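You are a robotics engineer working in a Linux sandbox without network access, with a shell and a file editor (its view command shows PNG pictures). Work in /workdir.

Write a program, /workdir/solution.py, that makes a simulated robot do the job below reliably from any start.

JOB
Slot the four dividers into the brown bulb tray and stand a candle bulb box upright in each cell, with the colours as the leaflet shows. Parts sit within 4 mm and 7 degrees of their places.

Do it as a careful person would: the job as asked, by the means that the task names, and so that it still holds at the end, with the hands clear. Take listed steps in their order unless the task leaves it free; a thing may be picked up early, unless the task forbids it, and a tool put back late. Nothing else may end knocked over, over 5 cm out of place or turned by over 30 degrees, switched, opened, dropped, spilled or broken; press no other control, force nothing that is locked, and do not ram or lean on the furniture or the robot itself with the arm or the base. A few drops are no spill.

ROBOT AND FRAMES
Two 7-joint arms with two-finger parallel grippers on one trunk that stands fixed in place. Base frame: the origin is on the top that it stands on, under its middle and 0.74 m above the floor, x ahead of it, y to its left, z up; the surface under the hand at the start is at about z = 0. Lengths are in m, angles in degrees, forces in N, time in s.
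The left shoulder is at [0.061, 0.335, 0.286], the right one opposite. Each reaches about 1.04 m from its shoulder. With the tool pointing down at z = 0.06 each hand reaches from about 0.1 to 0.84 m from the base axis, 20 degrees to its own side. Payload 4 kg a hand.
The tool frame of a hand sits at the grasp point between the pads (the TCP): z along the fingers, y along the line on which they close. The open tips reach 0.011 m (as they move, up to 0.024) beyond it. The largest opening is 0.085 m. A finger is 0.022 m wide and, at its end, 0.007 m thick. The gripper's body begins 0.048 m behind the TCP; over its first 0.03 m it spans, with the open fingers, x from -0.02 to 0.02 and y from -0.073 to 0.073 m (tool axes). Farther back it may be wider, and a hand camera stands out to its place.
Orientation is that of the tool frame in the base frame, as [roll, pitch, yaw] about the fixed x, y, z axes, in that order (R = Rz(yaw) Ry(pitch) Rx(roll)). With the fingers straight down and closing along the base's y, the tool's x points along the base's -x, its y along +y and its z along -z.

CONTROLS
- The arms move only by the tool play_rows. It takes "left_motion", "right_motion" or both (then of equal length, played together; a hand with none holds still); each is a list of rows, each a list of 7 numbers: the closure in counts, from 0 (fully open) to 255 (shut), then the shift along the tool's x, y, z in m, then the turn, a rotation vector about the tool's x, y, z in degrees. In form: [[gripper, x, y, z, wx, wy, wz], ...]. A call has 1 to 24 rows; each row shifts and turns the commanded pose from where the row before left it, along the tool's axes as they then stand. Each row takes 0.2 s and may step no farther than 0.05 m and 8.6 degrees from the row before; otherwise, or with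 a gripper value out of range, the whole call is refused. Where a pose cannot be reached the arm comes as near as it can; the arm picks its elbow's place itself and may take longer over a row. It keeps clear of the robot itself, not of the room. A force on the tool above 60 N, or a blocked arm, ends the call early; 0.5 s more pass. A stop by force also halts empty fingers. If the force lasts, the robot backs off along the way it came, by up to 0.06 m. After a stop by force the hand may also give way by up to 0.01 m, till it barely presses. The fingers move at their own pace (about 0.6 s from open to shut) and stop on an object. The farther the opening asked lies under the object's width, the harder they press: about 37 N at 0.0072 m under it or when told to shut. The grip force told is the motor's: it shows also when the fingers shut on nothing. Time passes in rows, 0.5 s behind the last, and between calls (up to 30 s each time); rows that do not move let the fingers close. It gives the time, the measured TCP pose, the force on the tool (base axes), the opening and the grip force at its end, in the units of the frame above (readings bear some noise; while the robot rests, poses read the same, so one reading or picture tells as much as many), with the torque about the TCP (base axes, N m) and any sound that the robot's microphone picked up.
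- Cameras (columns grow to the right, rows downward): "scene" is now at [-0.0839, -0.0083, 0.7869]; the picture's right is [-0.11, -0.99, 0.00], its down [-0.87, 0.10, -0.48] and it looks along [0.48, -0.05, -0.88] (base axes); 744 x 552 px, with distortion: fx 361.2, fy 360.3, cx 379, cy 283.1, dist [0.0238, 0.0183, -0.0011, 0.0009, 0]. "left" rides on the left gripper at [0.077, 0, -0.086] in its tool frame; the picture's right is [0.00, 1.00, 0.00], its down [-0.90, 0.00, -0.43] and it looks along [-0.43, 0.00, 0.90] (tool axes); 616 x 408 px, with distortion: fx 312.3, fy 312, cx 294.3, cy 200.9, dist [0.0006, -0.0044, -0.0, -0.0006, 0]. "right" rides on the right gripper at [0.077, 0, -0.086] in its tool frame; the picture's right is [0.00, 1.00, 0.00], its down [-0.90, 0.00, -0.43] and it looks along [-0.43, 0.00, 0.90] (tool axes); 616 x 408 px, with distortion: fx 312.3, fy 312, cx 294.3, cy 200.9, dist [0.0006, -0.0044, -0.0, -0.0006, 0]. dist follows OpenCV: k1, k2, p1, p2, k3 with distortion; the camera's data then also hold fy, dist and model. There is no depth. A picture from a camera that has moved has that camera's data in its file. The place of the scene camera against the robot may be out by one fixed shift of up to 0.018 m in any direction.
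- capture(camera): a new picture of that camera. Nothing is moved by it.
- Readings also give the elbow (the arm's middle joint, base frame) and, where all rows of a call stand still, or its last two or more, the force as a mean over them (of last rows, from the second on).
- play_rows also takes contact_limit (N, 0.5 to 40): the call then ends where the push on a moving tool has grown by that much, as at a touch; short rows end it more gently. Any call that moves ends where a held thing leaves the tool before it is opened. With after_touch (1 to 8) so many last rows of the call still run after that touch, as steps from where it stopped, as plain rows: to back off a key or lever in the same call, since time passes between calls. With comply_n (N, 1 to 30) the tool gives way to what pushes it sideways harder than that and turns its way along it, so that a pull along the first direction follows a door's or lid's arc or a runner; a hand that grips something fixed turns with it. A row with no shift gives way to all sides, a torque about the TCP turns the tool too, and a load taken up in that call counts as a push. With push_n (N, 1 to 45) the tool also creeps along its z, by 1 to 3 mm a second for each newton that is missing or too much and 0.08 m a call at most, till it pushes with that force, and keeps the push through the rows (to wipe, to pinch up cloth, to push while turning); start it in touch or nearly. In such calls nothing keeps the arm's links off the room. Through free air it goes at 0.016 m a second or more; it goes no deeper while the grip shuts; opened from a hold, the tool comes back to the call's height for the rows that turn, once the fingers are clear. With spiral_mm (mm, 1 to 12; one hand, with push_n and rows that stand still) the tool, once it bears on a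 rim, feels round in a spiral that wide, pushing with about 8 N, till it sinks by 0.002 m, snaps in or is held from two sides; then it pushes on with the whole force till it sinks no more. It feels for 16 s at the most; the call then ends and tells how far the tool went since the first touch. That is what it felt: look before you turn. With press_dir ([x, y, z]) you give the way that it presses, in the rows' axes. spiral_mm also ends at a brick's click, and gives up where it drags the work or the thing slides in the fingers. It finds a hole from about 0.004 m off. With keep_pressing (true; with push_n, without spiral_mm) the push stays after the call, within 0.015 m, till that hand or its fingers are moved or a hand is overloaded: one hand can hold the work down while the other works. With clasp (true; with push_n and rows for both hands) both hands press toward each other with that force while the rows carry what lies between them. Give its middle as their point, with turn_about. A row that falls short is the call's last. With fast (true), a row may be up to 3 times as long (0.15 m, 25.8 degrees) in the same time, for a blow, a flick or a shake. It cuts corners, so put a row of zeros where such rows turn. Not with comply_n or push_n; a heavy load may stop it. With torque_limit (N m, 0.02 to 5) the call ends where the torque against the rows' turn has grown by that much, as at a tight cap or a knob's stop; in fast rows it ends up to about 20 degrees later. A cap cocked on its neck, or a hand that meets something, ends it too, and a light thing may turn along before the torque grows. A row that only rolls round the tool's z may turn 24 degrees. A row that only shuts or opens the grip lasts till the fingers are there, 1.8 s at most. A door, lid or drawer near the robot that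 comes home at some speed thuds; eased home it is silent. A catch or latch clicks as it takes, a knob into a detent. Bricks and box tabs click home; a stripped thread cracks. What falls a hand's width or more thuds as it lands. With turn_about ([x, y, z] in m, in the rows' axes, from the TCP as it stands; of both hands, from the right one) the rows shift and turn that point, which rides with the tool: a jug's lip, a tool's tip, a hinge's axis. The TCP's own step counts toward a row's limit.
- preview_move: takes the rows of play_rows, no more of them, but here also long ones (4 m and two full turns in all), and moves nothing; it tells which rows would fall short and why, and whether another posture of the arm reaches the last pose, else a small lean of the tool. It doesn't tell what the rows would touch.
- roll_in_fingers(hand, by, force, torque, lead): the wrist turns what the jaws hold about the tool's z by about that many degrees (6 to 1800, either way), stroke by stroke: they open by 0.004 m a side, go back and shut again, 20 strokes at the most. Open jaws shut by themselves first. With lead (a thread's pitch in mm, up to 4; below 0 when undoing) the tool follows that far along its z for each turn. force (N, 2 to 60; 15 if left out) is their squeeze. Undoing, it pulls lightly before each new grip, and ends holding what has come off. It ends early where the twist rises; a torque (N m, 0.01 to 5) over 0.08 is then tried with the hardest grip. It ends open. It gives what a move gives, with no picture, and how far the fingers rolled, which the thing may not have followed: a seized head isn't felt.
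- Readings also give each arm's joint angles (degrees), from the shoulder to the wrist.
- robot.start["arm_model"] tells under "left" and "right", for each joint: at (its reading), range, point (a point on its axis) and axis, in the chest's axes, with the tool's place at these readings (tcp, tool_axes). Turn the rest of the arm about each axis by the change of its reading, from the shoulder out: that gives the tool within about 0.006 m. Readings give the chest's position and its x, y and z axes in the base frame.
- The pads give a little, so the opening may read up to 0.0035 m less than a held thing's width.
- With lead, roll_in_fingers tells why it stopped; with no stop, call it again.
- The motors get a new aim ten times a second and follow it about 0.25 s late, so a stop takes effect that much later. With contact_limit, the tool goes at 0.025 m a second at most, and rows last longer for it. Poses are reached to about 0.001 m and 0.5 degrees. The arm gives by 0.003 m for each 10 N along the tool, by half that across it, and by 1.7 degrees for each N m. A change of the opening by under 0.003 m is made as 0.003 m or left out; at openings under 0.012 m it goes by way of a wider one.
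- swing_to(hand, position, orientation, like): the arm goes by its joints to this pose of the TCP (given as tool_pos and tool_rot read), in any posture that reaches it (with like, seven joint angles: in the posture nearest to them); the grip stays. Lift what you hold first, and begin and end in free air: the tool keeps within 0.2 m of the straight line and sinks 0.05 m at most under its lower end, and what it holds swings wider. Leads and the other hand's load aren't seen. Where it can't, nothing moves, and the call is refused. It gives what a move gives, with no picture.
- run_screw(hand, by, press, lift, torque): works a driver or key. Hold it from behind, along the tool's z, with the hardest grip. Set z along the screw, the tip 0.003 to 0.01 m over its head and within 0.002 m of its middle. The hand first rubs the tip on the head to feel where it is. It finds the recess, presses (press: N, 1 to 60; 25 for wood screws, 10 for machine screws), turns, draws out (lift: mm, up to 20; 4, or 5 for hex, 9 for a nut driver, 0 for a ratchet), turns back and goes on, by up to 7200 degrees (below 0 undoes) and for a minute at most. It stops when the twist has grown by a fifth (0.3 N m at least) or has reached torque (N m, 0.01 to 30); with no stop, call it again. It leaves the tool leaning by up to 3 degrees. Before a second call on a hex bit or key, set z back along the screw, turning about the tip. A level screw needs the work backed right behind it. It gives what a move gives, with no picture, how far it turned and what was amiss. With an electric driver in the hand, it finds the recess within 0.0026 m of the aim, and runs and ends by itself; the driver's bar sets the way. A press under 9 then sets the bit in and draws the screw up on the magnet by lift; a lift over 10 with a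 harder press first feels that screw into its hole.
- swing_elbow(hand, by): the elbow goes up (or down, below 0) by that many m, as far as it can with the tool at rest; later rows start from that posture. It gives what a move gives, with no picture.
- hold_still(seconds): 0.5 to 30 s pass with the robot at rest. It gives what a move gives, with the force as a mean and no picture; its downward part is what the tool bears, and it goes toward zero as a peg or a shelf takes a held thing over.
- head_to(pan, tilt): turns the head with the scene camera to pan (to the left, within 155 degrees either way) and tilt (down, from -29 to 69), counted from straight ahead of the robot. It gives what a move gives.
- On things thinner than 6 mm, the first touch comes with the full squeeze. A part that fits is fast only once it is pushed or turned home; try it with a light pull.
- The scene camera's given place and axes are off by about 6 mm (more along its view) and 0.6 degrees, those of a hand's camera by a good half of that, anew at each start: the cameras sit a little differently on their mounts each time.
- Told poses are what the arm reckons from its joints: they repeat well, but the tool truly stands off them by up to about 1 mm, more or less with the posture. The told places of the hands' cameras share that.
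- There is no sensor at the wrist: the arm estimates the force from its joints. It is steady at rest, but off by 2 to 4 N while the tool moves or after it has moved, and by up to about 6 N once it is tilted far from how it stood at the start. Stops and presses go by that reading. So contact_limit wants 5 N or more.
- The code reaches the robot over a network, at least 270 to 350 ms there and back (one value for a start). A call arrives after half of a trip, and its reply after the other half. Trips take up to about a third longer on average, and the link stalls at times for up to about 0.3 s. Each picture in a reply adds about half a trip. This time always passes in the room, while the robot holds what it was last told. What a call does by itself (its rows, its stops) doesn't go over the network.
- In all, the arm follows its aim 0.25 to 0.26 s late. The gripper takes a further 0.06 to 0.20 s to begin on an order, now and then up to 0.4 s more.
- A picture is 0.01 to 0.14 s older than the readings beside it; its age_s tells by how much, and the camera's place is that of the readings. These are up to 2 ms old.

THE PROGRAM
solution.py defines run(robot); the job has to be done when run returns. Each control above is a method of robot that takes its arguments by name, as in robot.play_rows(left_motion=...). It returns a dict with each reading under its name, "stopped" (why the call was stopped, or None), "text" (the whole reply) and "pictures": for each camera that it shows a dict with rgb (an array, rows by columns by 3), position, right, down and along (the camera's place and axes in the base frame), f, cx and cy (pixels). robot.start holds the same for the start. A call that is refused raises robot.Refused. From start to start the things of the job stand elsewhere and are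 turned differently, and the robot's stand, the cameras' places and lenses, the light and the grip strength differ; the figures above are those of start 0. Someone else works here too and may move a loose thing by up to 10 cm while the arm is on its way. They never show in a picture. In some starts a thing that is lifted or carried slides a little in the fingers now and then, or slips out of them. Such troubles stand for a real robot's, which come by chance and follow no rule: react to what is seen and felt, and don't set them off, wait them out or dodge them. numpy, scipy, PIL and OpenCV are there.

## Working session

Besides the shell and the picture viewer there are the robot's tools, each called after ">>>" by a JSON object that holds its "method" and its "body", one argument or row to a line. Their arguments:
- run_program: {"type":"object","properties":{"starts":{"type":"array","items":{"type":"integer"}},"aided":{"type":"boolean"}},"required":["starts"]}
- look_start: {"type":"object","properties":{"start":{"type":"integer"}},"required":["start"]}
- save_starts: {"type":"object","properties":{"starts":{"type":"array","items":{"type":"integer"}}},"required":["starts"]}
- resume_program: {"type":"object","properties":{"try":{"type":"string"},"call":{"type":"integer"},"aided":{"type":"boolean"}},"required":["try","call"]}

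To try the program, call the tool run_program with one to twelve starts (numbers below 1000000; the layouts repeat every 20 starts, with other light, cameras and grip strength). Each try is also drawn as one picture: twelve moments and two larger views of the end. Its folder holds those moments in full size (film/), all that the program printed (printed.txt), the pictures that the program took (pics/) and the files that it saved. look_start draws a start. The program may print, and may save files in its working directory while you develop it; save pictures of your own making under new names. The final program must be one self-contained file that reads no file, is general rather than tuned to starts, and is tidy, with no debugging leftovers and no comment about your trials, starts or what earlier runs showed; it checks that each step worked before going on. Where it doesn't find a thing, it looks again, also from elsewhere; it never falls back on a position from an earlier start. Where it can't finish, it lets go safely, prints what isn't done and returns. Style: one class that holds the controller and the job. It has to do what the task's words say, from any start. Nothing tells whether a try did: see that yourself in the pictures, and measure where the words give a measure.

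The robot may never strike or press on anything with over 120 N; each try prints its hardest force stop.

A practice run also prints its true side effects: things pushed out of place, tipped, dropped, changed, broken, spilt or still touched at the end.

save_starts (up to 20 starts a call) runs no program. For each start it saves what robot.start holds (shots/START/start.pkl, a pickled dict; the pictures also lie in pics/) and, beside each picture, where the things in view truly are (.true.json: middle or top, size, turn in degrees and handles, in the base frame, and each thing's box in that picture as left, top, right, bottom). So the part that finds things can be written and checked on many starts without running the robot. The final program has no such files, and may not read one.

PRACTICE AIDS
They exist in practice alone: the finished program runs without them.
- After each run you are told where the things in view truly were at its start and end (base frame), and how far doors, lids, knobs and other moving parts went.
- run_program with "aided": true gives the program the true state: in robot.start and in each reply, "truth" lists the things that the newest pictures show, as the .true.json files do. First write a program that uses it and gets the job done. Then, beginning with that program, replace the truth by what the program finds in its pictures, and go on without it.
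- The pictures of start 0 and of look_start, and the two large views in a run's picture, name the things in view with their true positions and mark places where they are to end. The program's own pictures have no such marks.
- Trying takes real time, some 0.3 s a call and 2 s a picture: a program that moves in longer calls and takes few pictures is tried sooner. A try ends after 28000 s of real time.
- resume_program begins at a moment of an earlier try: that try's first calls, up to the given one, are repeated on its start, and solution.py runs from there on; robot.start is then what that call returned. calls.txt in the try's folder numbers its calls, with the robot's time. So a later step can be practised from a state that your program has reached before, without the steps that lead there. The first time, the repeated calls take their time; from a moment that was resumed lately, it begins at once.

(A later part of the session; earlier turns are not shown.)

```bash
cd /workdir; cat src/03_shapes.py src/10_init.py src/20_arm.py
```

```text
def tray_shape():
    """The flutes on the rim, which show a little off the middle of each wall."""
    x, y = (TRAY[:2] - CARD) / 2 - [0, 0.00045]
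    rim = [line((side * x, -y, TRAY[2]), (side * x, y, TRAY[2]), CARD) for side in (-1, 1)]
    rim += [line((side * 0.006, end * y, TRAY[2]), (side * (x - CARD), end * y, TRAY[2]), CARD)
            for side in (-1, 1) for end in (-1, 1)]
    return Record(lines=np.vstack(rim) - [0.0006, 0.0005, 0, 0.0006, 0.0005, 0, 0],
                  blocks=[standing(TRAY), standing(BOARD)])


def board_shape():
    lines = block_edges(standing(BOARD))
    return Record(lines=lines[np.minimum(lines[:, 2], lines[:, 5]) > BOARD[2] / 2], blocks=tray_shape().blocks)


def leaflet_shape():
    """The outlines of the sheet and of its picture of the tray from above."""
    lines = []
    for middle, size, piece in (((0, 0, SHEET[1] / 2), SHEET, 0.03), (PANEL_MIDDLE, (0.128, 0.066), 0.015)):
        corners = apply(SHEET_POSE, middle + CORNERS[[0, 1, 3, 2, 0]] * (0, *size))
        lines += [line(start, end, piece=piece) for start, end in zip(corners, corners[1:])]
    return Record(lines=np.vstack(lines), blocks=[(SHEET_POSE @ pose((0.003, 0, SHEET[1] / 2)), (0.004, *SHEET))])


def divider_shape(kind):
    """The flutes along the top and the outline of both faces; x runs along the divider."""
    size = np.array([DIVIDER_LENGTH[kind], CARD, DIVIDER_HEIGHT])
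    x, y, z = size / 2
    if kind == "long":
        blocks = [(np.eye(4), size - [0.02, 0, 0]), standing((*size[:2], 0.023), z - 0.023)]
        half = [(x, z, x, z - 0.023), (x - 0.01, z - 0.023, x - 0.01, 0.006 - z)]
        half += [(slot, z - 0.006, slot, 0) for slot in (0.0018, PITCH[1] - 0.0018, PITCH[1] + 0.0018)]
    else:
        blocks = [(np.eye(4), size)]
        half = [(x, z, x, 0.006 - z), (0.0018, 0, 0.0018, 0.006 - z)]
    level = [(0.005, z, x, z), (0.005, -z, blocks[0][1][0] / 2 - 0.004, -z)]
    outline = [line((end * x0, side * y, z0), (end * x1, side * y, z1), piece=piece)
               for strokes, piece in ((half, 0.01), (level, 0.02)) for x0, z0, x1, z1 in strokes
               for end in (-1, 1) for side in (-1, 1)]
    top = line((-x, 0, z), (x, 0, z), CARD)
    return Record(lines=np.vstack([top, *outline]), blocks=blocks, size=size, top=Record(lines=top, blocks=[]))


def solid_shape(block, top, rest):
    return Record(lines=block_edges(block, top, rest), blocks=[block])


SHEET_POSE = pose((0, 0, 0.005), (0, np.radians(30), 0))
PANEL = apply(SHEET_POSE, [PANEL_MIDDLE + PANEL_PITCH * np.array([0, column - 1.5, 0.5 - row])
                           for row, column in CELLS])
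TRAY_SHAPE, BOARD_SHAPE, LEAFLET_SHAPE = tray_shape(), board_shape(), leaflet_shape()
MOUNTED_TRAY_SHAPE = Record(lines=np.vstack([TRAY_SHAPE.lines, BOARD_SHAPE.lines]), blocks=TRAY_SHAPE.blocks)
RACK_SHAPE, BOX_SHAPE = solid_shape(standing(RACK), 0.013, 0.025), solid_shape((np.eye(4), BOX), 0.0095, 0.02)
SQUEEZED_BOX_SHAPE = solid_shape((np.eye(4), BOX - [0, 0.0012, 0]), 0.0095, 0.02)
DIVIDER_SHAPES = {kind: divider_shape(kind) for kind in DIVIDER_LENGTH}
BENCH = np.stack(np.meshgrid(np.arange(-0.14, 0.62, 0.02), np.arange(-0.8, 0.36, 0.02), [0.0]), -1)[:, :, 0]
CAMERA_MOUNT = pose((0.077, 0, -0.086), Rotation.from_euler("xyz", (-25.5, 0, 90), degrees=True).as_matrix())


# ---------------------------------------------------------------------- finding things in one view

def likely_places(view, evidence, heights, blur, least):
    """Places on the bench above which the evidence is strong at all the heights, best first."""
    step = 0.005
    grid = np.stack(np.meshgrid(np.arange(-0.3, 0.8, step), np.arange(-0.85, 0.7, step), [0.0]), -1)[:, :, 0]
    score = np.mean([sample(evidence, project(view, grid + height * UP)) for height in heights], 0)
    score = ndimage.gaussian_filter(score, blur / step)
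    peaks = (score == ndimage.maximum_filter(score, int(2 * blur / step) + 3)) & (score > least)
    return grid[peaks][np.argsort(-score[peaks])][:16]


def find_leaflet(view):
    """The pose of the leaflet that shows eight coloured cells on white paper, or None."""
    ring = [(0, y, z) for y in np.linspace(-0.05, 0.05, 4) for z in (-0.042, 0.042)]
    ring += [(0, y, z) for y in (-0.072, 0.073) for z in (-0.02, 0.02)]
    places = np.array(list(itertools.product(np.arange(0.25, 0.8, 0.007), np.arange(-0.5, 0.5, 0.007), [0])))
    coloured = cv2.blur(sum(view.colours[colour] for colour in COLOURS), (3, 3))
    best = (0.3, None)
    for yaw in np.radians(np.arange(-40, 41, 8)):
        turned = upright(0, 0, 0, yaw)
        cells = sample(coloured, project(view, places[:, None] + apply(turned, PANEL)))
        paper = sample(view.colours["paper"],
                       project(view, places[:, None] + apply(turned @ SHEET_POSE, PANEL_MIDDLE + ring)))
        score = cells.mean(1) ** 2 * paper.mean(1)
        if score.max() > best[0]:
            best = (score.max(), shifted(turned, places[score.argmax()]))
    if best[1] is None:
        return None
    found = fit([view], LEAFLET_SHAPE, best[1], (0.012, 0.008, 0, 0, 0, 0.07))
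    return found.pose if found.support > 0.45 else None


def find_brown(view, shape, hidden=()):
    """The poses at which a brown thing's shape fits the picture, with their scores, best first."""
    evidence = view.colours["brown"] * (1 - silhouette(view, hidden))
    found = [match_silhouette(view, evidence, shape.blocks,
                              [upright(*place, yaw) for yaw in np.radians(np.arange(-90, 90, 7.5))], 0.05)
             for place in likely_places(view, evidence, [0.02], 0.03, 0.2)[:6]]
    return sorted(found, key=lambda entry: -entry[0])


def colour_cover(view, colour, frame, hidden_by):
    """The share of a box that is in plain sight, and the share of that which has its colour."""
    points = apply(frame, LATTICE * (BOX - 0.004))
    points[::3, 2] = points[:, 2].max()
    pixels = project(view, points)[None]
    own = sample(view.colours[colour], pixels)[0]
    others = sum(sample(view.colours[other], pixels)[0] for other in COLOURS if other != colour)
    seen = in_sight(view, points, hidden_by) * np.clip(1 - others, 0, 1)
    return seen.mean(), own @ seen / (seen.sum() + 1e-6)


def fit_box(view, colour, place, hidden_by, lying=False):
    """The box of a colour that fits the picture best near a place on the bench."""
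    if lying:
        frames = [upright(*place[:2], BOX[0] / 2, yaw) @ pose(turn=(np.pi / 2, 0, 0))
                  for yaw in np.radians(np.arange(0, 180, 11.25))]
    else:
        frames = [upright(*place[:2], BOX[2] / 2, yaw) for yaw in np.radians(np.arange(0, 90, 11.25))]
    others = sum(view.colours[other] for other in COLOURS if other != colour)
    covered = view.nearness * apply(inverse(view.pose), frames[0][:3, 3])[2] > 1
    evidence = np.maximum(view.colours[colour], 0.4 * np.maximum(others, covered))
    outlines = [BOX_SHAPE.blocks] + [[standing((*BOX[:2], 0.001), BOX[2] / 2)]] * (not lying)
    starts = [match_silhouette(view, evidence - 0.4, blocks, frames, 0.025)[1] for blocks in outlines]
    freedom = (0.003, 0, 0.003, 0, 0.1, 0) if lying else (0.003, 0.003, 0, 0, 0, 0.2)
    found = max((fit([view], BOX_SHAPE, start, freedom, hidden_by) for start in starts),
                key=lambda found: found.support * colour_cover(view, colour, found.pose, hidden_by)[1])
    seen, filled = colour_cover(view, colour, found.pose, hidden_by)
    distance = np.linalg.norm(found.pose[:3, 3] - view.pose[:3, 3])
    return Record(kind=colour, pose=found.pose, size=BOX, support=found.support, seen=seen, filled=filled,
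                  doubt=distance / (found.support * seen * filled + 1e-6) ** 2, age=0)


def find_boxes(view, hidden_by, explained, lying=False):
    """The bulb boxes that stand (or lie) on the bench, other than those that are explained."""
    boxes = []
    for colour in COLOURS:
        fresh = view.colours[colour] * (1 - silhouette(view, explained))
        places = likely_places(view, fresh, BOX[0 if lying else 2] * np.array([0.1, 0.4, 0.7, 0.9, 1, 1]), 0.009, 0.4)
        candidates = [fit_box(view, colour, place, hidden_by, lying) for place in places
                      if in_sight(view, place + [[0, 0, 0.03], [0, 0, 0.09]], hidden_by).any()]
        for box in sorted(candidates, key=lambda box: box.doubt):
            mask = silhouette(view, [(box.pose, BOX)]) > 0
            if (all(apart(box.pose, other.pose) > 0.036 for other in boxes) and box.seen > 0.55
                    and box.filled > 0.55 and box.support > 0.5 and fresh[mask].mean() > 0.25):
                boxes.append(box)
                fresh[mask] = 0
    return boxes




class BulbTrayJob:
    """The controller of both arms and the job that they do."""

    def __init__(self, robot):
        self.robot = robot
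        self.readings = robot.start
        self.arms = {hand: self.read_arm_model(hand) for hand in HANDS}
        self.aim = {hand: self.tool(hand) for hand in HANDS}
        self.opening = {hand: FULL_OPENING for hand in HANDS}
        self.closure = {hand: 0 for hand in HANDS}
        self.squeeze = {hand: 0.0035 for hand in HANDS}
        self.load = {hand: None for hand in HANDS}
        self.mounts = {"scene": np.eye(4), "left": CAMERA_MOUNT, "right": CAMERA_MOUNT}
        self.casts = {camera: [] for camera in self.mounts}
        self.wall = self.arms["right"].shoulder[1] - 0.15
        self.tray = self.rack = self.leaflet = None
        self.pattern = {}
        self.boxes, self.dividers, self.seated = [], [], {}
        self.unseen = np.ones(BENCH.shape[:2])
    # ------------------------------------------------------------------ arm model

    def read_arm_model(self, hand):
        start = self.robot.start
        model = start["arm_model"][hand]
        chest = pose(start["chest position"], np.array(start["chest axes"]).T)
        points, axes = apply(chest, model["point"]), unit(np.array(model["axis"]) @ chest[:3, :3].T)
        tool_axes = Rotation.from_matrix(np.array(model["tool_axes"]).T).as_matrix()
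        tool = chest @ pose(model["tcp"], tool_axes)
        links = [UP, points[3] - points[1], points[5] - points[3], tool[:3, 2]]
        signs = np.ones(7)
        signs[::2] = [np.sign(axis @ link) for axis, link in zip(axes[::2], links)]
        return Record(at=np.radians(model["at"]), limits=np.radians(model["range"]), points=points,
                      axes=axes, tool=tool, signs=signs,
                      shoulder=np.r_[points[0, :2], points[1, 2]])

    def forward(self, hand, joints):
        """Tool poses, joint points and joint axes for rows of joint angles."""
        arm = self.arms[hand]
        turn, shift = np.tile(np.eye(3), (len(joints), 1, 1)), np.zeros((len(joints), 3))
        points, axes = [], []
        for i, (point, axis) in enumerate(zip(arm.points, arm.axes)):
            points.append(turn @ point + shift)
            axes.append(turn @ axis)
            turn = turn @ spin(axis, joints[:, i] - arm.at[i])
            shift = points[-1] - turn @ point
        tools = np.tile(np.eye(4), (len(joints), 1, 1))
        tools[:, :3, :3], tools[:, :3, 3] = turn, shift
        return tools @ arm.tool, np.stack(points, 1), np.stack(axes, 1)

    def track(self, hand, joints, goals, steps=4):
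        """The least change of each posture that brings the tool to its goal, and whether it does."""
        goals = np.broadcast_to(goals, (len(joints), 4, 4))
        for _ in range(steps):
            tools, points, axes = self.forward(hand, joints)
            turn = goals[:, :3, :3] @ tools[:, :3, :3].swapaxes(1, 2)
            error = np.c_[goals[:, :3, 3] - tools[:, :3, 3], Rotation.from_matrix(turn).as_rotvec()]
            jacobian = np.concatenate([np.cross(axes, tools[:, None, :3, 3] - points), axes], 2)
            normal = jacobian.swapaxes(1, 2) @ jacobian + 1e-5 * np.eye(6)
            change = (jacobian @ np.linalg.solve(normal, error[..., None]))[..., 0]
            joints = joints + np.clip(change, -0.3, 0.3)
        return joints, np.abs(error).max(1) < 0.002

    def postures(self, hand, goal):
        """Elbow-up postures for a tool pose, and how far the elbow is swung aside in each."""
        arm = self.arms[hand]
        swivel = np.radians([0, 10, -10, 20, -20, 35, -35, 50, -50])
        span = goal[:3, 3] - WRIST_TO_TCP * goal[:3, 2] - arm.shoulder
        reach = np.linalg.norm(span)
        if not 0.2 < reach < UPPER_ARM + FOREARM - 0.01:
            return np.zeros((0, 7)), np.zeros(0)
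        along = (reach ** 2 + UPPER_ARM ** 2 - FOREARM ** 2) / (2 * reach)
        aside = spin(unit(span), swivel) @ unit(UP - span * span[2] / reach ** 2)
        elbow = along * unit(span) + np.sqrt(UPPER_ARM ** 2 - along ** 2) * aside
        upper, hinge = unit(elbow), unit(np.cross(elbow, span))
        shoulder = np.stack([np.cross(hinge, upper), hinge, upper], 2)
        bend = np.arccos(np.sum(upper * unit(span - elbow), 1))
        wrist = (shoulder @ spin((0, 1, 0), bend)).swapaxes(1, 2) @ goal[:3, :3]
        first, last = roll_pitch_roll(shoulder), roll_pitch_roll(wrist)
        twisted = np.abs(first[:, 2]) > np.pi / 2
        first[twisted] = first[twisted] * [1, -1, 1] + [np.pi, 0, np.pi]
        angles = np.c_[first, bend, last + [0, 0, np.pi]]
        joints, reached = self.track(hand, wrapped(angles * arm.signs), goal, steps=6)
        return wrapped(joints[reached]), swivel[reached]

    def joint_room(self, hand, joints):
        """The least angle that is left to any joint's limit."""
        low, high = self.arms[hand].limits.T
        room = np.minimum(joints - low, high - joints)
        return (room - np.radians([5, 5, 5, 2, 5, 3, 10])).min(-1)

    # ------------------------------------------------------------------ clearance

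    def hand_spheres(self, opening, load=None):
        """Spheres (x, y, z, radius) in the tool frame that cover the hand and what it holds."""
        tip, pad = tip_reach(opening), opening / 2
        side = [(x, pad + 0.007, tip - z, 0.008) for x in (-0.005, 0.005) for z in (0.007, 0.019, 0.031)]
        side += [(0, pad + 0.014, tip - 0.052, 0.018), (0, 0.04 + pad / 2.3, -0.048, 0.02),
                 (0, 0.05, -0.072, 0.02), (0.058, 0.022, -0.15, 0.03)]
        spheres = side + [(x, -y, z, r) for x, y, z, r in side]
        spheres += [(0, 0, -0.072, 0.028), (-0.04, 0, -0.1, 0.027), (0.082, 0, -0.096, 0.022),
                    (0.05, 0, -0.11, 0.015)]
        spheres += [(0, 0, -z, 0.042) for z in np.arange(0.12, 0.27, 0.035)]
        if load is not None:
            radius = max(load.size.min() / 2, 0.008) * 1.2
            grid = [np.linspace(-1, 1, int(s / 0.03) + 1) * (s / 2 - 0.008) * (s > 0.04) for s in load.size]
            spheres += [(*p, radius) for p in apply(load.in_hand, list(itertools.product(*grid)))]
        return np.array(spheres)

    def body_spheres(self, hand, joints, opening, load=None):
        """Centres and radii of the spheres of the hand, forearm and upper arm, in that order."""
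        tools, points, _ = self.forward(hand, joints)
        spheres = self.hand_spheres(opening, load)
        centres = [spheres[:, :3] @ tools[:, :3, :3].swapaxes(1, 2) + tools[:, None, :3, 3]]
        radii = [spheres[:, 3]]
        for near, far, count, radius in ((5, 3, 8, 0.058), (3, 1, 10, 0.062)):
            share = np.linspace(0, 1, count)[:, None]
            centres.append(points[:, None, near] * (1 - share) + points[:, None, far] * share)
            radii.append(np.full(count, radius))
        return np.concatenate(centres, 1), np.concatenate(radii), len(spheres)

    def obstacles(self, ignore=()):
        """Blocks (pose, size) that stand for the room, the mast and the things on the bench."""
        blocks = [(pose((0.3, 0, -0.5)), (3, 4, 1)),
                  (pose((0, self.wall - 0.5, 0)), (4, 1.04, 4)),
                  (pose((0, 0, 0.05)), (0.15, 0.065, 0.1)), (pose((0, 0, 0.03)), (0.1, 0.1, 0.06)),
                  (pose((-0.04, 0, 0.42), (0, -0.13, 0)), (0.08, 0.06, 0.7)),
                  (pose((-0.09, 0, 0.8)), (0.2, 0.2, 0.15))]
        if self.leaflet is not None:
            blocks.append((self.leaflet @ SHEET_POSE @ pose((0.035, 0, 0.15)), (0.08, SHEET[0] + 0.02, 0.31)))
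            blocks.append((self.leaflet @ pose((0.16, 0, 0.13)), (0.08, SHEET[0] + 0.02, 0.28)))
        if self.tray is not None and "tray" not in ignore:
            blocks.append((self.tray @ pose((0, 0, TRAY[2] / 2)), TRAY))
            blocks.append((self.tray @ pose((0, 0, 0.012)), (*BOARD[:2], 0.024)))
        if self.rack is not None and "rack" not in ignore:
            blocks.append((self.rack @ pose((0, 0, RACK[2] / 2)), RACK))
        return blocks + blocks_of([*self.boxes, *self.dividers, *self.seated.values()], ignore)

    def clearance(self, hand, joints, opening, load=None, ignore=()):
        """The least gap between the arm and anything else, for each row of joint angles."""
        centres, radii, in_hand = self.body_spheres(hand, joints, opening, load)
        gaps = np.full(len(joints), np.inf)
        for frame, size in self.obstacles(ignore):
            beyond = np.abs(apply(inverse(frame), centres)) - np.asarray(size) / 2
            distance = np.linalg.norm(np.maximum(beyond, 0), axis=2) + np.minimum(beyond.max(2), 0)
            gaps = np.minimum(gaps, (distance - radii).min(1))
        for arm in self.arms.values():
            offset = centres[:, :in_hand] - arm.shoulder
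            offset[..., 2] = np.maximum(offset[..., 2], 0)
            girth = np.where(centres[:, :in_hand, 2] > 0.17, 0.075, 0.052)
            gaps = np.minimum(gaps, (np.linalg.norm(offset, axis=2) - girth - radii[:in_hand]).min(1))
        own_upper_arm = centres[:, :in_hand, None] - centres[:, None, -10:]
        gaps = np.minimum(gaps, (np.linalg.norm(own_upper_arm, axis=3).min(2) - 0.06 - radii[:in_hand]).min(1))
        other = self.other(hand)
        others, sizes, _ = self.body_spheres(other, self.joints(other)[None], self.opening[other],
                                             self.load[other])
        apart = np.linalg.norm(centres[:, :, None] - others[0], axis=3) - radii[:, None] - sizes
        return np.minimum(gaps, apart.min((1, 2)) - 0.02)

    def plan(self, hand, path, opening, load=None, ignore=(), least_gap=0.0):
        """The best posture at the first of these tool poses from which the arm can follow them all.

        Gives its joints, the least gap on the way and a cost, or None.
        """
        joints, swivel = self.postures(hand, path[-1])
        good = np.ones(len(joints), bool)
        gaps, room = np.full(len(joints), np.inf), np.full(len(joints), np.inf)
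        for goal in self.waypoints(path[::-1], 0.025):
            if not good.any():
                return None
            joints, reached = self.track(hand, joints, goal)
            room = np.minimum(room, self.joint_room(hand, joints))
            gaps = np.minimum(gaps, self.clearance(hand, joints, opening, load, ignore))
            good &= reached & (room > 0) & (gaps > least_gap)
        if not good.any():
            return None
        travel = np.abs(joints - self.joints(hand)).max(1)
        cost = (0.6 * np.abs(swivel) + 0.08 * travel + 100 * np.maximum(0.012 - gaps, 0)
                + 15 * np.maximum(0.04 - gaps, 0) + 3 * np.maximum(0.1 - room, 0))
        best = np.argmin(np.where(good, cost, np.inf))
        return Record(hand=hand, joints=joints[best], path=path, gap=gaps[best], cost=cost[best])

    @staticmethod
    def waypoints(path, step, turn_step=0.14):
        """Poses along straight lines through the path, no farther apart than the steps."""
        points = [path[0]]
        for a, b in zip(path, path[1:]):
            shift, turn = b[:3, 3] - a[:3, 3], turn_of(inverse(a) @ b)
            count = int(max(np.linalg.norm(shift) / step, np.linalg.norm(turn) / turn_step)) + 1
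            points += [shifted(a @ pose(turn=turn * i / count), shift * i / count)
                       for i in range(1, count + 1)]
        return points

    def route(self, hand, goal):
        """Postures through which the arm can swing to a goal posture, well above the boxes, or None."""
        ends = np.array([self.joints(hand), goal])
        opening, load = self.opening[hand], self.load[hand]

        def margins(way):
            centres, radii, _ = self.body_spheres(hand, way, opening, load)
            return np.c_[self.clearance(hand, way, opening, load), (centres[..., 2] - radii).min(1)]

        needed = np.minimum((0.02, BOX[2] + 0.015), margins(ends).min(0) - 0.003)
        tools = self.forward(hand, ends)[0]
        inward = (self.arms[hand].shoulder + [0.25, 0, 0] - tools[:, :3, 3]) * [1, 1, 0]
        stops = [np.radians([round_base, shoulder, 0, elbow, 0, 180 - shoulder - elbow, roll])
                 for round_base in range(-160, 161, 40) for shoulder, elbow in ((-20, 105), (-10, 130))
                 for roll in (-90, 90)]
        for rise, ways in itertools.product((0.06, 0.15), (UP + inward, -tools[:, :3, 2])):
            raised = [shifted(tool, rise * way) for tool, way in zip(tools, ways)]
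            stops += list(self.track(hand, ends, raised, 8)[0])
        stops = np.array(stops)
        stops = np.vstack([ends, stops[(self.joint_room(hand, stops) > 0) & (margins(stops) >= needed).all(1)]])
        travel = np.abs(stops[:, None] - stops).max(2)
        lengths, cleared = travel + 0.3, set()
        for _ in range(120):
            before, way = csgraph.dijkstra(lengths, indices=0, return_predecessors=True)[1], [1]
            if before[1] < 0:
                break
            while way[0] != 0:
                way.insert(0, before[way[0]])
            for a, b in sorted(set(zip(way, way[1:])) - cleared, key=min):
                if (margins(np.linspace(stops[a], stops[b], int(travel[a, b] / 0.06) + 2)) < needed).any():
                    lengths[a, b] = lengths[b, a] = 0
                    break
                cleared.add((a, b))
            else:
                return stops[way[1:]]
        return None

    def best_plan(self, plans):
        """The cheapest of the plans to whose start the arm can swing, or None."""
        for plan in sorted(filter(None, plans), key=lambda plan: plan.cost)[:6]:
            plan.route = self.route(plan.hand, plan.joints)
            if plan.route is not None:
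                return plan
        return None

    def way_is_clear(self, hand, path, ignore):
        """Whether the arm can follow the tool poses from the posture that it is in."""
        joints = self.joints(hand)[None]
        for goal in self.waypoints([self.aim[hand], *path], 0.025):
            joints, reached = self.track(hand, joints, goal)
            if not reached[0] or self.clearance(hand, joints, self.opening[hand], None, ignore)[0] < -0.002:
                return False
        return True
```

```bash
cd /workdir; cat src/30_move.py src/40_see.py src/45_find.py
```

```text
    # ------------------------------------------------------------------ moving

    @staticmethod
    def other(hand):
        return HANDS[1 - HANDS.index(hand)]

    def tool(self, hand):
        turn = Rotation.from_euler("xyz", self.readings[f"{hand}_tool_rot"], degrees=True)
        return pose(self.readings[f"{hand}_tool_pos"], turn.as_matrix())

    def joints(self, hand):
        return np.radians(self.readings[f"{hand}_joint angles"])

    def take_reply(self, hand, reply, aim):
        """Notes a move's readings; gives the reason for which it stopped early, or None."""
        self.readings = reply
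        load = self.load[hand]
        if load and ("left the tool" in (reply["stopped"] or "") or reply[f"{hand}_grasp_force"] < 2
                     or reply[f"{hand}_grip_width"] < CARD / 3):
            self.load[hand], self.aim[hand] = None, self.tool(hand)
            raise Trouble(f"the {load.kind} part slipped out of the fingers")
        astray = np.linalg.norm(self.tool(hand)[:3, 3] - aim[:3, 3]) > 0.004
        self.aim[hand] = self.tool(hand) if reply["stopped"] or astray else aim
        return reply["stopped"] or ("fell short" if astray else None)

    def move(self, hand, *path, step=0.025, **options):
        """Moves the tool along straight lines; gives the reason for an early stop, or None."""
        points = self.waypoints([self.aim[hand], *path], step)
        for first in range(0, len(points) - 1, 24):
            part = points[first:first + 25]
            changes = [inverse(a) @ b for a, b in zip(part, part[1:])]
            rows = [[self.closure[hand], *c[:3, 3].tolist(), *np.degrees(turn_of(c)).tolist()]
                    for c in changes]
            reply = self.robot.play_rows(**{f"{hand}_motion": rows}, **options)
            stop = self.take_reply(hand, reply, part[-1])
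            if stop:
                return stop
        return None

    def grip(self, hand, opening):
        """Drives the fingers to an opening; gives the opening that they reach."""
        closure = int(round(255 * (1 - opening / FULL_OPENING)))
        if closure != self.closure[hand]:
            self.closure[hand] = closure
            reply = self.robot.play_rows(**{f"{hand}_motion": [[closure, 0, 0, 0, 0, 0, 0]] * 2})
            self.take_reply(hand, reply, self.aim[hand])
        self.opening[hand] = self.readings[f"{hand}_grip_width"]
        return self.opening[hand]

    def move_fully(self, hand, *path, **options):
        stop = self.move(hand, *path, **options)
        if stop:
            raise Trouble(f"the {hand} hand did not get there ({stop})")

    def swing(self, plan):
        """Swings an arm to the start of a plan, in pieces short enough to keep to the checked way."""
        hand = plan.hand
        for stop in plan.route:
            start = self.joints(hand)
            pieces = int((np.abs(stop - start) / np.radians([50, 40, 50, 50, 60, 50, 150])).max()) + 1
            for joints in np.linspace(start, stop, pieces + 1)[1:]:
                tool = self.forward(hand, joints[None])[0][0]
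                angles = Rotation.from_matrix(tool[:3, :3]).as_euler("xyz", degrees=True)
                try:
                    reply = self.robot.swing_to(hand=hand, position=tool[:3, 3].tolist(),
                                                orientation=angles.tolist(),
                                                like=np.degrees(joints).tolist())
                except self.robot.Refused as refusal:
                    raise Trouble(f"the {hand} arm cannot swing: {refusal}") from None
                reason = self.take_reply(hand, reply, tool)
                if reason:
                    raise Trouble(f"the {hand} arm stopped: {reason}")

    def park(self, hand):
        """Takes the hand up and to its own side, out of the other's way."""
        shoulder = self.arms[hand].shoulder
        place = np.array([shoulder[0] + 0.27, shoulder[1] * (1.15 if hand == "left" else 1.0), 0.38])
        if np.linalg.norm(self.tool(hand)[:3, 3] - place) > 0.02:
            plan = self.best_plan(self.plan(hand, [tool_down(place, facing)], self.opening[hand], self.load[hand])
                                  for facing in np.radians([-90, -40, 40, 90, 180]))
            if plan is None:
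                raise Trouble(f"the {hand} arm has no clear way to its waiting place")
            self.swing(plan)
    # ------------------------------------------------------------------ looking

    def look(self, camera):
        """Takes a picture; gives it balanced, with its camera's pose and colour maps."""
        picture = self.robot.capture(camera=camera)["pictures"][camera]
        image, lens = undistorted(picture)
        cast, brightness = bench_grey(image)
        self.casts[camera].append(cast)
        image /= np.float32(np.median(self.casts[camera], 0) * brightness)
        if camera == "scene":
            axes = np.array([picture["right"], picture["down"], picture["along"]]).T
            carrier = pose(picture["position"], Rotation.from_matrix(axes).as_matrix())
        else:
            carrier = self.tool(camera)
        view = Record(camera=camera, image=image, lens=lens, carrier=carrier,
                      pose=carrier @ self.mounts[camera], colours=colour_maps(image))
        view.nearness = self.robot_nearness(view)
        view.nearness[undistorted(dict(picture, rgb=picture["rgb"] | 255))[0][..., 0] < 250] = 1e3
        return view

    def look_at(self, hand, target, distance, facings=ALL_ROUND, leans=(0, 20, 35)):
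        """Swings the hand to where its camera has a free view of a point, and looks.

        The leans, in degrees, are tried in their order.
        """
        self.park(self.other(hand))
        gaze = CAMERA_MOUNT[:3, 3] + distance * unit(np.array([-0.23, 0, 1]))
        columns = [standing((0.1, 0.1, 0.35), 0, *arm.shoulder[:2]) for arm in self.arms.values()]
        screens = columns + [block for block in self.obstacles() if block[0][2, 3] > BOX[2]]
        for lean in np.radians(leans):
            goals = [tool_down(target, facing, lean) @ pose(-gaze) for facing in facings]
            plan = self.best_plan(self.plan(hand, [goal], self.opening[hand], least_gap=0.02) for goal in goals
                                  if goal[2, 3] > BOX[2] + 0.04 and unblocked(goal @ CAMERA_MOUNT, target, screens))
            if plan:
                self.swing(plan)
                return self.look(hand)
        raise Trouble(f"the {hand} hand gets no view of {np.round(target, 2)}")

    def overview(self, pan=-10, tilt=66):
        """A picture from the head with both arms out of the way."""
        for hand in HANDS:
            self.park(hand)
        self.readings = self.robot.head_to(pan=pan, tilt=tilt)
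        return self.look("scene")

    def robot_nearness(self, view):
        """For each pixel that an arm covers, one over its depth; zero elsewhere."""
        nearness = np.zeros(view.image.shape[:2], np.float32)
        spheres = []
        for hand in HANDS:
            centres, radii, in_hand = self.body_spheres(hand, self.joints(hand)[None], self.opening[hand])
            column = self.arms[hand].shoulder * np.linspace([1, 1, 0.1], [1, 1, 1], 7)
            spheres += list(zip(centres[0], radii))[in_hand if hand == view.camera else 0:]
            spheres += [(centre, 0.05) for centre in column]
        spheres = [(apply(inverse(view.pose), centre)[2], centre, radius) for centre, radius in spheres]
        for depth, centre, radius in sorted(spheres, key=lambda sphere: -sphere[0]):
            if depth > 1.5 * radius:
                cv2.circle(nearness, np.int32(project(view, centre)), int(view.lens[0, 0] * radius / depth),
                           1 / depth, -1)
        if view.camera in HANDS:
            fingers = self.finger_blocks(view.camera, -1) + self.finger_blocks(view.camera, 1)
            nearness[silhouette(view, placed(view.carrier, fingers)) > 0] = 1 / 0.125
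        return nearness

    def finger_blocks(self, hand, side):
        """Blocks in the tool frame that cover a finger as its camera sees it."""
        pad, tip = self.opening[hand] / 2, tip_reach(self.opening[hand])
        return [(pose((0, side * (pad + 0.005), tip - 0.022)), (0.024, 0.01, 0.042)),
                (pose((0, side * (pad + 0.012), tip - 0.046)), (0.022, 0.02, 0.03)),
                (pose((0, side * (pad + 0.028), tip - 0.058)), (0.03, 0.045, 0.014))]

    def calibrate(self, camera, sightings, slack):
        """Corrects a camera's mount so that all its sightings agree.

        A sighting is a thing's pose and a fit of that thing; together the things may shift
        by about `slack`, and each picture may be slightly off by itself. Gives that shift.
        """
        nominal, play = (CAMERA_MOUNT, (0.0035, 0.005)) if camera in HANDS else (np.eye(4), (0.012, 0.01))
        parts = [(frame, part) for frame, found in sightings for part in found.parts]
        spread = np.r_[slack, slack, 5 * slack, np.repeat(play + (0.0006, 0.002) * len(parts), 3)]
        centre = sightings[0][0]

        def corrected(amounts):
            x, y, yaw, *errors = amounts * spread
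            mount, *wobbles = (pose(*error) for error in np.reshape(errors, (-1, 2, 3)))
            return centre @ upright(x, y, 0, yaw) @ inverse(centre), nominal @ mount, wobbles

        def misfit(amounts):
            shift, mount, wobbles = corrected(amounts)
            errors = [amounts]
            for (frame, part), wobble in zip(parts, wobbles):
                view = Record(pose=part.view.carrier @ wobble @ mount, lens=part.view.lens)
                offsets = project(view, apply(shift @ frame, part.points)) - part.pixels
                misses = np.sum(offsets * part.normals, 1) * np.sqrt(part.weights)
                errors.append(misses / (1 + misses ** 2) ** 0.25)
            return np.concatenate(errors)

        shift, self.mounts[camera], _ = corrected(optimize.least_squares(misfit, 0 * spread, ftol=1e-4).x)
        for _, part in parts:
            part.view.pose = part.view.carrier @ self.mounts[camera]
        return shift

    # ------------------------------------------------------------------ finding the things

    def screens(self, *but):
        """Blocks for the known things that can hide something from a camera."""
        return ([*placed(self.leaflet, LEAFLET_SHAPE.blocks), *placed(self.tray, [standing(TRAY)] * ("tray" not in but))]
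                + blocks_of([*self.boxes, *self.dividers, *self.seated.values()], but))

    def find_fixtures(self):
        """Finds the leaflet and the tray from the head; gives the view and their fits in it."""
        for pan, tilt in ((-10, 66), (10, 58), (-25, 58), (0, 69)):
            view = self.overview(pan, tilt)
            leaflet = find_leaflet(view)
            if leaflet is None:
                continue
            for score, frame in find_brown(view, TRAY_SHAPE, placed(leaflet, LEAFLET_SHAPE.blocks))[:1]:
                board = fit([view], BOARD_SHAPE, upright(*frame[:3, 3], wrapped(heading(frame), np.pi)),
                            (0.005, 0.005, 0, 0, 0, 0.06))
                if score > 0.6 and board.support > 0.3:
                    self.leaflet, self.tray = leaflet, board.pose
                    self.wall = self.tray[1, 3] - WALL_BESIDE_TRAY
                    return view, board, fit([view], LEAFLET_SHAPE, leaflet, (0.003, 0.003, 0.003, 0, 0, 0.02))
        raise Trouble("the tray and its leaflet are not in sight")

    def calibrate_hand(self, hand):
        """Looks at the tray from all sides to learn where it and the hand's camera really are."""
        views = []
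        for distance, facing, leans in ((0.32, 0, (0, 15)), (0.21, 0, (0, 15)), (0.21, -90, (0, 15, -10)),
                                        (0.21, 180, (0, -12)), (0.21, 90, (0, 15, -10)), (0.24, 90, (28, -20)),
                                        (0.24, -90, (28, -20))):
            with contextlib.suppress(Trouble):
                views.append(self.look_at(hand, apply(self.tray, 0.04 * UP), distance,
                                          np.radians([facing - 15, facing, facing + 15]), leans))
        for scale in (1.0, 0.25):
            freedom, fits = scale * np.array([0.004, 0.004, 0.005, 0.01, 0.01, 0.012]), []
            for view in views:
                matched = match_silhouette(view, view.colours["brown"], TRAY_SHAPE.blocks, [self.tray], 0.04)[1]
                fits.append(max((fit([view], MOUNTED_TRAY_SHAPE, start, freedom, self.screens("tray"))
                                 for start in (self.tray, matched)), key=lambda found: found.support))
            sightings = [(self.tray, found) for found in fits if found.support > 0.5]
            if len(sightings) < 3:
                raise Trouble(f"the {hand} camera does not see the tray well enough")
            shift = self.calibrate(hand, sightings, 0.02)
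            self.tray, self.leaflet = shift @ self.tray, shift @ self.leaflet
        return views

    def read_leaflet(self, overview):
        """Reads the colour of each cell from the leaflet's picture of the tray from above."""
        spots = PANEL[:, None] + apply(SHEET_POSE, CORNERS[:4] * 0.014) - SHEET_POSE[:3, 3]

        def votes(view):
            sheet = fit([view], LEAFLET_SHAPE, self.leaflet, (0.005, 0.005, 0, 0, 0, 0.02))
            points = apply(sheet.pose, spots)
            seen = in_sight(view, points, blocks_of(self.boxes)) & (sheet.support > 0.4)
            shares = [sample(view.colours[colour], project(view, points)) * seen for colour in COLOURS]
            return np.mean(shares, 2).T

        tally = votes(overview)
        for side in (0, 0.5, -0.5):
            with contextlib.suppress(Trouble):
                facings = heading(self.leaflet) + side + np.array([-0.15, 0, 0.15])
                tally += votes(self.look_at("right", apply(self.leaflet, PANEL.mean(0)), 0.27, facings, (20, 8)))
            second, first = np.sort(tally, 1)[:, -2:].T
            if (first - second > 0.8).all():
                break
        if (first - second < 0.4).any():
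            raise Trouble("the colours on the leaflet cannot be made out")
        self.pattern = {cell: COLOURS[best] for cell, best in zip(CELLS, tally.argmax(1))}

    def open_bench(self, points, margin=0.0):
        """Which points are where a loose thing can stand, at least the margin away from the fixtures."""
        free = points[..., 1] > self.wall + BOX[0] / 2 + margin
        for frame, size in ((self.tray, BOARD), (self.leaflet @ pose((0.2, 0, 0)), (0.4, SHEET[0]))):
            free &= (np.abs(apply(inverse(frame), points)[..., :2]) - np.divide(size[:2], 2)).max(-1) > margin
        for foot in (np.zeros(3), *(arm.shoulder for arm in self.arms.values())):
            free &= np.linalg.norm((points - foot)[..., :2], axis=-1) > 0.055 + margin
        return free & (points[..., 1] < BENCH[..., 1].max())

    def note_boxes(self, view):
        """Brings the list of loose boxes, and the map of what no picture has shown, up to date."""
        for box in list(self.boxes):
            seen, filled = colour_cover(view, box.kind, box.pose, self.screens(box))
            box.age += 1
            if seen > 0.6 and filled < 0.25:
                self.forget(box)
        fixed = self.screens(*self.boxes)
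        for found in find_boxes(view, fixed, blocks_of(self.seated.values())):
            same = [box for box in self.boxes if apart(box.pose, found.pose) < 0.036]
            if not same and self.open_bench(found.pose[:3, 3]):
                self.boxes.append(found)
            elif same:
                moved = apart(same[0].pose, found.pose) > 0.008 and found.doubt < 1.5
                if moved or found.doubt < min(same[0].doubt * 1.1 ** same[0].age, max(same[0].doubt, 3)):
                    vars(same[0]).update(vars(found))
        shown = in_sight(view, BENCH[:, :, None] + CORNERS * BOX + [0, 0, 0.06], self.screens()).all(2)
        near = np.linalg.norm(BENCH - view.pose[:3, 3], axis=2) < 0.55
        self.unseen[shown] *= np.where(near, 0.1, 0.3)[shown]

    def forget(self, thing):
        self.boxes = [box for box in self.boxes if box is not thing]
        self.dividers = [divider for divider in self.dividers if divider is not thing]

    def missing_boxes(self):
        """The colours of the boxes that the empty cells need and that no picture has shown clearly."""
        wanted = Counter(colour for cell, colour in self.pattern.items() if cell not in self.seated)
        return wanted - Counter(box.kind for box in self.boxes if box.doubt < 6)

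    def search_bench(self):
        """Looks at the least known parts of the bench, one after another, until no box is missing."""
        for _ in range(14):
            if not self.missing_boxes():
                return
            from_tray = np.linalg.norm(BENCH - apply(self.tray, (-0.05, -0.15, 0)), axis=2)
            interest = self.unseen * self.open_bench(BENCH) * np.exp(-(from_tray / 0.4) ** 2)
            best = np.unravel_index(np.argmax(interest * ndimage.gaussian_filter(interest, 2.5)), interest.shape)
            self.unseen[np.linalg.norm(BENCH - BENCH[best], axis=2) < 0.035] *= 0.5
            with contextlib.suppress(Trouble):
                self.note_boxes(self.look_at("right", BENCH[best] + 0.05 * UP, 0.33))

    def find_rack(self, hand):
        """Finds the rack from the head, checks it from close by, and finds the dividers in it."""
        self.rack, self.dividers = None, []
        for pan in (-10, 15):
            view = self.overview(pan)
            hidden = self.screens() + placed(self.tray, [standing(BOARD + 0.02)])
            candidates = [(score - 0.7 * apart(frame, self.tray), frame)
                          for score, frame in find_brown(view, RACK_SHAPE, hidden) if score > 0.35]
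            for _, frame in sorted(candidates, key=lambda candidate: -candidate[0])[:3]:
                facings = heading(frame) + np.array([0, np.pi])
                view = self.look_at(hand, apply(frame, 0.03 * UP), 0.27, facings, (0, 15, -12))
                turned = [frame @ upright(0, 0, 0, yaw) for yaw in np.linspace(-0.2, 0.2, 7)]
                start = match_silhouette(view, view.colours["brown"], RACK_SHAPE.blocks, turned, 0.04)[1]
                found = fit([view], RACK_SHAPE, start, (0.004, 0.004, 0, 0, 0, 0.05), self.screens())
                if found.support > 0.45:
                    self.rack = found.pose
                    return self.find_dividers(hand, view)
        raise Trouble("the divider rack is not in sight")

    def find_dividers(self, hand, from_above):
        """Finds what stands in each slot of the rack, from above and from the side."""
        facings = heading(self.rack) + np.radians([90, -90, 65, -65, 115, -115])
        views = [from_above, self.look_at(hand, apply(self.rack, 0.04 * UP), 0.25, facings, (20, 10, 0))]
        self.rack = fit(views, RACK_SHAPE, self.rack, (0.002, 0.002, 0, 0, 0, 0.02), self.screens()).pose
        hidden = self.screens() + placed(self.rack, RACK_SHAPE.blocks)
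        for slot in RACK_SLOTS:
            best = (1.0, None)
            for kind, shape in DIVIDER_SHAPES.items():
                found = max((fit(views, shape, self.rack_pose(slot, along), (0.004, 0.0012, 0, 0.015, 0, 0.012), hidden)
                             for along in np.linspace(-0.032, 0.032, 5)), key=lambda found: found.support)
                top = fit(views, shape.top, found.pose, (0, 0.0005, 0, 0, 0, 0.005), hidden)
                if (top.support - 0.45) * top.count > best[0]:
                    best = ((top.support - 0.45) * top.count, Record(kind=kind, pose=found.pose, size=shape.size))
            self.dividers += filter(None, best[1:])

    def rack_pose(self, slot, along=0.0):
        return self.rack @ pose((along, slot, RACK_FLOOR + DIVIDER_HEIGHT / 2))
```

```bash
cd /workdir; cat src/50_handle.py src/55_dividers.py
```

```text
    # ------------------------------------------------------------------ picking up and setting down

    def plan_grasp(self, hand, choices, opening, fits_on=lambda grasp: True):
        """The best way to take a thing, or None. A choice is (extra cost, thing, grasp in its frame)."""
        self.park(self.other(hand))
        self.grip(hand, opening)
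        best = None
        for extra, group in itertools.groupby(sorted(choices, key=lambda c: c[0]), lambda c: c[0]):
            if best and extra > best.cost:
                break
            plans = [best]
            for _, thing, grasp in group:
                goal = thing.pose @ grasp
                load = Record(in_hand=inverse(grasp), size=thing.size)
                plan = self.plan(hand, [shifted(goal, 0.1 * UP), goal], opening, ignore=[thing])
                if thing.kind in COLOURS and (plan is None or plan.gap < 0.01):
                    hover = shifted(goal, 0.04 * UP - 0.09 * goal[:3, 2])
                    if self.plan(hand, [hover, shifted(goal, 0.03 * UP)], opening, load, [thing]):
                        plan = self.plan(hand, [hover, goal], opening, ignore=[thing]) or plan
                if plan and fits_on(grasp):
                    plan.cost, plan.thing, plan.grasp = plan.cost + extra, thing, grasp
                    plans.append(plan)
            best = self.best_plan(plans)
        return best

    def pick_up(self, plan, locate, close):
        """Takes a thing, looking at it twice on the way down in case it has been moved."""
        hand, thing, views = plan.hand, plan.thing, []
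        opening, retreat = self.opening[hand], plan.path[0][:3, 3] - plan.path[1][:3, 3]
        self.swing(plan)
        try:
            for share in (0.45, 0.0):
                views.append(self.look(hand))
                locate(thing, views)
                goal = thing.pose @ plan.grasp
                if not self.way_is_clear(hand, [shifted(goal, share * retreat), goal], [thing]):
                    raise Trouble("something is in the hand's way")
                self.move_fully(hand, shifted(goal, share * retreat), step=0.015, contact_limit=8)
            close(hand)
        except Trouble:
            self.grip(hand, opening)
            self.move(hand, plan.path[0])
            raise
        thing.in_hand = inverse(self.tool(hand)) @ thing.pose
        thing.in_hand[1, 3] = 0
        self.forget(thing)
        self.load[hand] = thing
        self.move_fully(hand, shifted(goal, 0.03 * UP), shifted(goal, retreat + 0.025 * UP))

    def plan_drop_off(self, hand, in_hand, targets, opening, ignore, short=0.0):
        """Plans for lowering a held thing to each of the targets, or to some way short of them."""
        plans = []
        for target in targets:
            goal = target @ inverse(in_hand)
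            plan = self.plan(hand, [shifted(goal, 0.115 * UP), shifted(goal, short * UP)], opening, ignore=ignore)
            if plan:
                plan.target = target
                plans.append(plan)
        return plans

    def carry_over(self, hand, targets, ignore, short=0.0):
        """Swings the load to above the target that suits the arm best; gives that target."""
        load = self.load[hand]
        plan = self.best_plan(self.plan_drop_off(hand, load.in_hand, targets, self.opening[hand], ignore, short))
        if plan is None:
            raise Trouble(f"the {hand} hand has no clear way for what it holds")
        self.swing(plan)
        return plan.target

    def lower(self, hand, target, short=-0.003):
        """Lowers the load until it touches; gives how far above the target it then is."""
        goal = target @ inverse(self.load[hand].in_hand)
        self.move(hand, shifted(goal, short * UP), step=0.01, contact_limit=7)
        return self.tool(hand)[2, 3] - goal[2, 3]

    def let_go(self, hand, target, opening):
        """Opens the fingers and lifts them clear; gives the thing, now standing at the target."""
        thing, self.load[hand] = self.load[hand], None
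        thing.pose = target
        self.grip(hand, opening)
        self.move_fully(hand, shifted(self.aim[hand], 0.07 * UP))
        return thing

    def refit_tray(self, view, held):
        """Corrects the tray's pose by a view from the very posture in which the hand will work."""
        found = fit([view], MOUNTED_TRAY_SHAPE, self.tray, (0.001, 0.001, 0, 0, 0, 0.005),
                    [*self.screens("tray"), (view.carrier @ held.in_hand, held.size + 0.004)])
        change = found.pose @ inverse(self.tray)
        if found.support < 0.5 or found.count < 12 or apart(found.pose, self.tray) > 0.003:
            return np.eye(4)
        self.tray = found.pose
        return change

    # ------------------------------------------------------------------ checking what is in the tray

    def tray_views(self, hands):
        """Two slanting views of the tray's top from opposite sides, by whichever hand gets there."""
        middle, views = apply(self.tray, TRAY[2] * UP), []
        for side in (-45, 135):
            for spread, hand in itertools.product((15, 60), hands):
                with contextlib.suppress(Trouble):
                    facings = np.radians(side + spread * np.linspace(-1, 1, 5))
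                    views.append(self.look_at(hand, middle, 0.2, facings, (15, 5)))
                    break
        if not views:
            raise Trouble("neither hand gets a view of the tray")
        return views

    def reach_over_tray(self, hands, goals, opening):
        """Swings a hand to above one of the goals; gives the hand and that goal."""
        for hand in hands:
            self.park(self.other(hand))
            self.grip(hand, opening)
            plan = self.best_plan(self.plan(hand, [shifted(goal, 0.07 * UP), goal], opening,
                                            ignore=["tray", *self.seated.values()]) for goal in goals)
            if plan:
                self.swing(plan)
                return hand, plan.path[1]
        raise Trouble("neither hand gets over the tray")

    def check_seated(self, hands, places, views=None):
        """Looks at parts in the tray, and pushes home those that stand proud."""
        for pushes_left in (2, 1, 0):
            views = views or self.tray_views(hands)
            rises = {place: (self.divider_rise if place in SLOTS else self.box_rise)(views, place) for place in places}
            amiss = [place for place in places if rises[place] is None or np.max(rises[place]) > 0.003]
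            if not amiss:
                return
            for place in amiss if pushes_left else ():
                (self.straighten_divider if place in SLOTS else self.press_box)(hands, place, rises[place])
            views = None
        lost = [self.seated.pop(place) for place in amiss if rises[place] is None]
        raise Trouble(f"a part in the tray {'is missing' if lost else 'stands proud'} ({amiss[0]})")

    # ------------------------------------------------------------------ the dividers

    def slot_pose(self, slot):
        kind, place = SLOTS[slot]
        return self.tray @ upright(0, place * PITCH[1], TRAY_FLOOR + DIVIDER_HEIGHT / 2, np.pi / 2 * (kind == "long"))

    def locate_divider(self, divider, views):
        shape = DIVIDER_SHAPES[divider.kind]
        rack = fit(views[-1:], RACK_SHAPE, self.rack, (0.002, 0.002, 0, 0, 0, 0.02), self.screens())
        found = fit(views[-1:], shape.top, divider.pose, (0, 0.0015, 0, 0, 0, 0.015))
        if found.support < 0.4 or rack.support < 0.3 or apart(rack.pose, self.rack) > 0.004:
            raise Trouble(f"the {divider.kind} divider is no longer where it was")
        divider.pose = upright(*found.pose[:3, 3], heading(found.pose))

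    def grip_divider(self, hand):
        if not CARD / 2 < self.grip(hand, 0) < 2 * CARD:
            raise Trouble("the fingers did not close on a divider")

    @staticmethod
    def divider_grasp(facing, lean):
        """A grasp on the faces over the divider's middle, where it hangs straight even if it slides."""
        height = DIVIDER_HEIGHT / 2 - CARD_GRIP + 0.008 * np.cos(lean) + 0.011 * abs(np.sin(lean))
        return tool_down(height * UP, facing, lean) @ pose((0.008 - tip_reach(CARD)) * UP)

    def insert_divider(self, hand, target, short):
        """Lowers the held divider to some way short of a target; where it is held up, it tries beside."""
        for along, across in ((0, 0), (0, 1.2), (0, -1.2), (2.5, 0), (-2.5, 0), (5, 0), (-5, 0)):
            tried = target @ pose((along / 1000, across / 1000, 0))
            self.move_fully(hand, shifted(tried @ inverse(self.load[hand].in_hand), 0.075 * UP))
            if self.lower(hand, tried, short) < max(short + 0.003, 0.014):
                return self.let_go(hand, target, 0.014)
            self.move_fully(hand, shifted(self.aim[hand], 0.02 * UP))
        raise Trouble(f"the {self.load[hand].kind} divider does not go in")

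    def slot_divider(self, slot):
        """Takes a divider from the rack and slots it into the tray."""
        kind = SLOTS[slot][0]
        if not any(divider.kind == kind for divider in self.dividers):
            self.find_rack("left")
        choices = [(abs(lean) / 10, divider, self.divider_grasp(facing, np.radians(lean)))
                   for divider in self.dividers if divider.kind == kind
                   for facing in (0, np.pi) for lean in (0, 15, -15, 25, -25, 35, -35)]
        targets = [self.slot_pose(slot) @ upright(0, 0, 0, turn) for turn in (0, np.pi)]
        ignore = ["tray", *self.seated.values()]
        # The fingers stop just above the long divider; a short one drops the rest of the way.
        short = CARD_GRIP + 0.0015 if kind == "short" else -0.003
        for hand in HANDS:
            plan = self.plan_grasp(hand, choices, 0.02, lambda grasp: self.plan_drop_off(
                hand, inverse(grasp), targets, 0.014, ignore, short))
            if plan:
                break
        else:
            raise Trouble(f"no {kind} divider can be taken")
        self.pick_up(plan, self.locate_divider, self.grip_divider)
        target = self.carry_over(hand, targets, ignore, short)
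        target = self.refit_tray(self.look(hand), self.load[hand]) @ target
        self.seated[slot] = self.insert_divider(hand, target, short)

    def return_divider(self, hand):
        """Puts the held divider into a free slot of the rack."""
        free = [self.rack_pose(slot) @ upright(0, 0, 0, turn) for slot in RACK_SLOTS for turn in (0, np.pi)
                if all(apart(self.rack_pose(slot), other.pose) > 0.035 for other in self.dividers)]
        self.dividers.append(self.insert_divider(hand, self.carry_over(hand, free, ["rack"]), -0.003))

    def divider_rise(self, views, slot):
        """How far each end of a divider is above its place, or None if it is not there."""
        shape, place = DIVIDER_SHAPES[SLOTS[slot][0]], self.slot_pose(slot)
        starts = [place @ pose(rise * UP, (0, slope * rise / shape.size[0], 0))
                  for rise, slope in ((0, 0), (0.008, 0), (0.016, 0), (0.024, 0), (0.012, 2), (0.012, -2))]
        found = max((fit(views, shape.top, start, (0, 0.001, 0.003, 0, 0.03, 0.02)) for start in starts),
                    key=lambda found: found.support)
        if found.support < 0.4 or apart(found.pose, place) > 0.005:
            return None
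        return found.pose[2, 3] - place[2, 3] + found.pose[2, 0] * shape.size[0] * np.array([-0.5, 0.5])

    def straighten_divider(self, hands, slot, rise):
        """Pinches a divider near its high end, which brings it into line, and pushes it down."""
        if rise is None:
            return
        length = self.seated[slot].size[0]
        along = (1.5 if SLOTS[slot][0] == "long" else 0.5) * PITCH[1] * np.sign(rise[1] - rise[0])
        height = np.interp(along, (-length / 2, length / 2), rise)
        goals = [self.slot_pose(slot) @ pose((along, 0, height + 0.007)) @ self.divider_grasp(facing, lean)
                 for facing in (0, np.pi) for lean in (0, 0.2, -0.2)]
        hand, goal = self.reach_over_tray(hands, goals, 0.016)
        if not self.move(hand, goal, step=0.01, contact_limit=7):
            self.grip(hand, 0)
            self.move(hand, shifted(goal, -(height + 0.003) * UP), step=0.005, contact_limit=10)
            self.grip(hand, 0.016)
        self.move_fully(hand, shifted(goal, 0.07 * UP))
```

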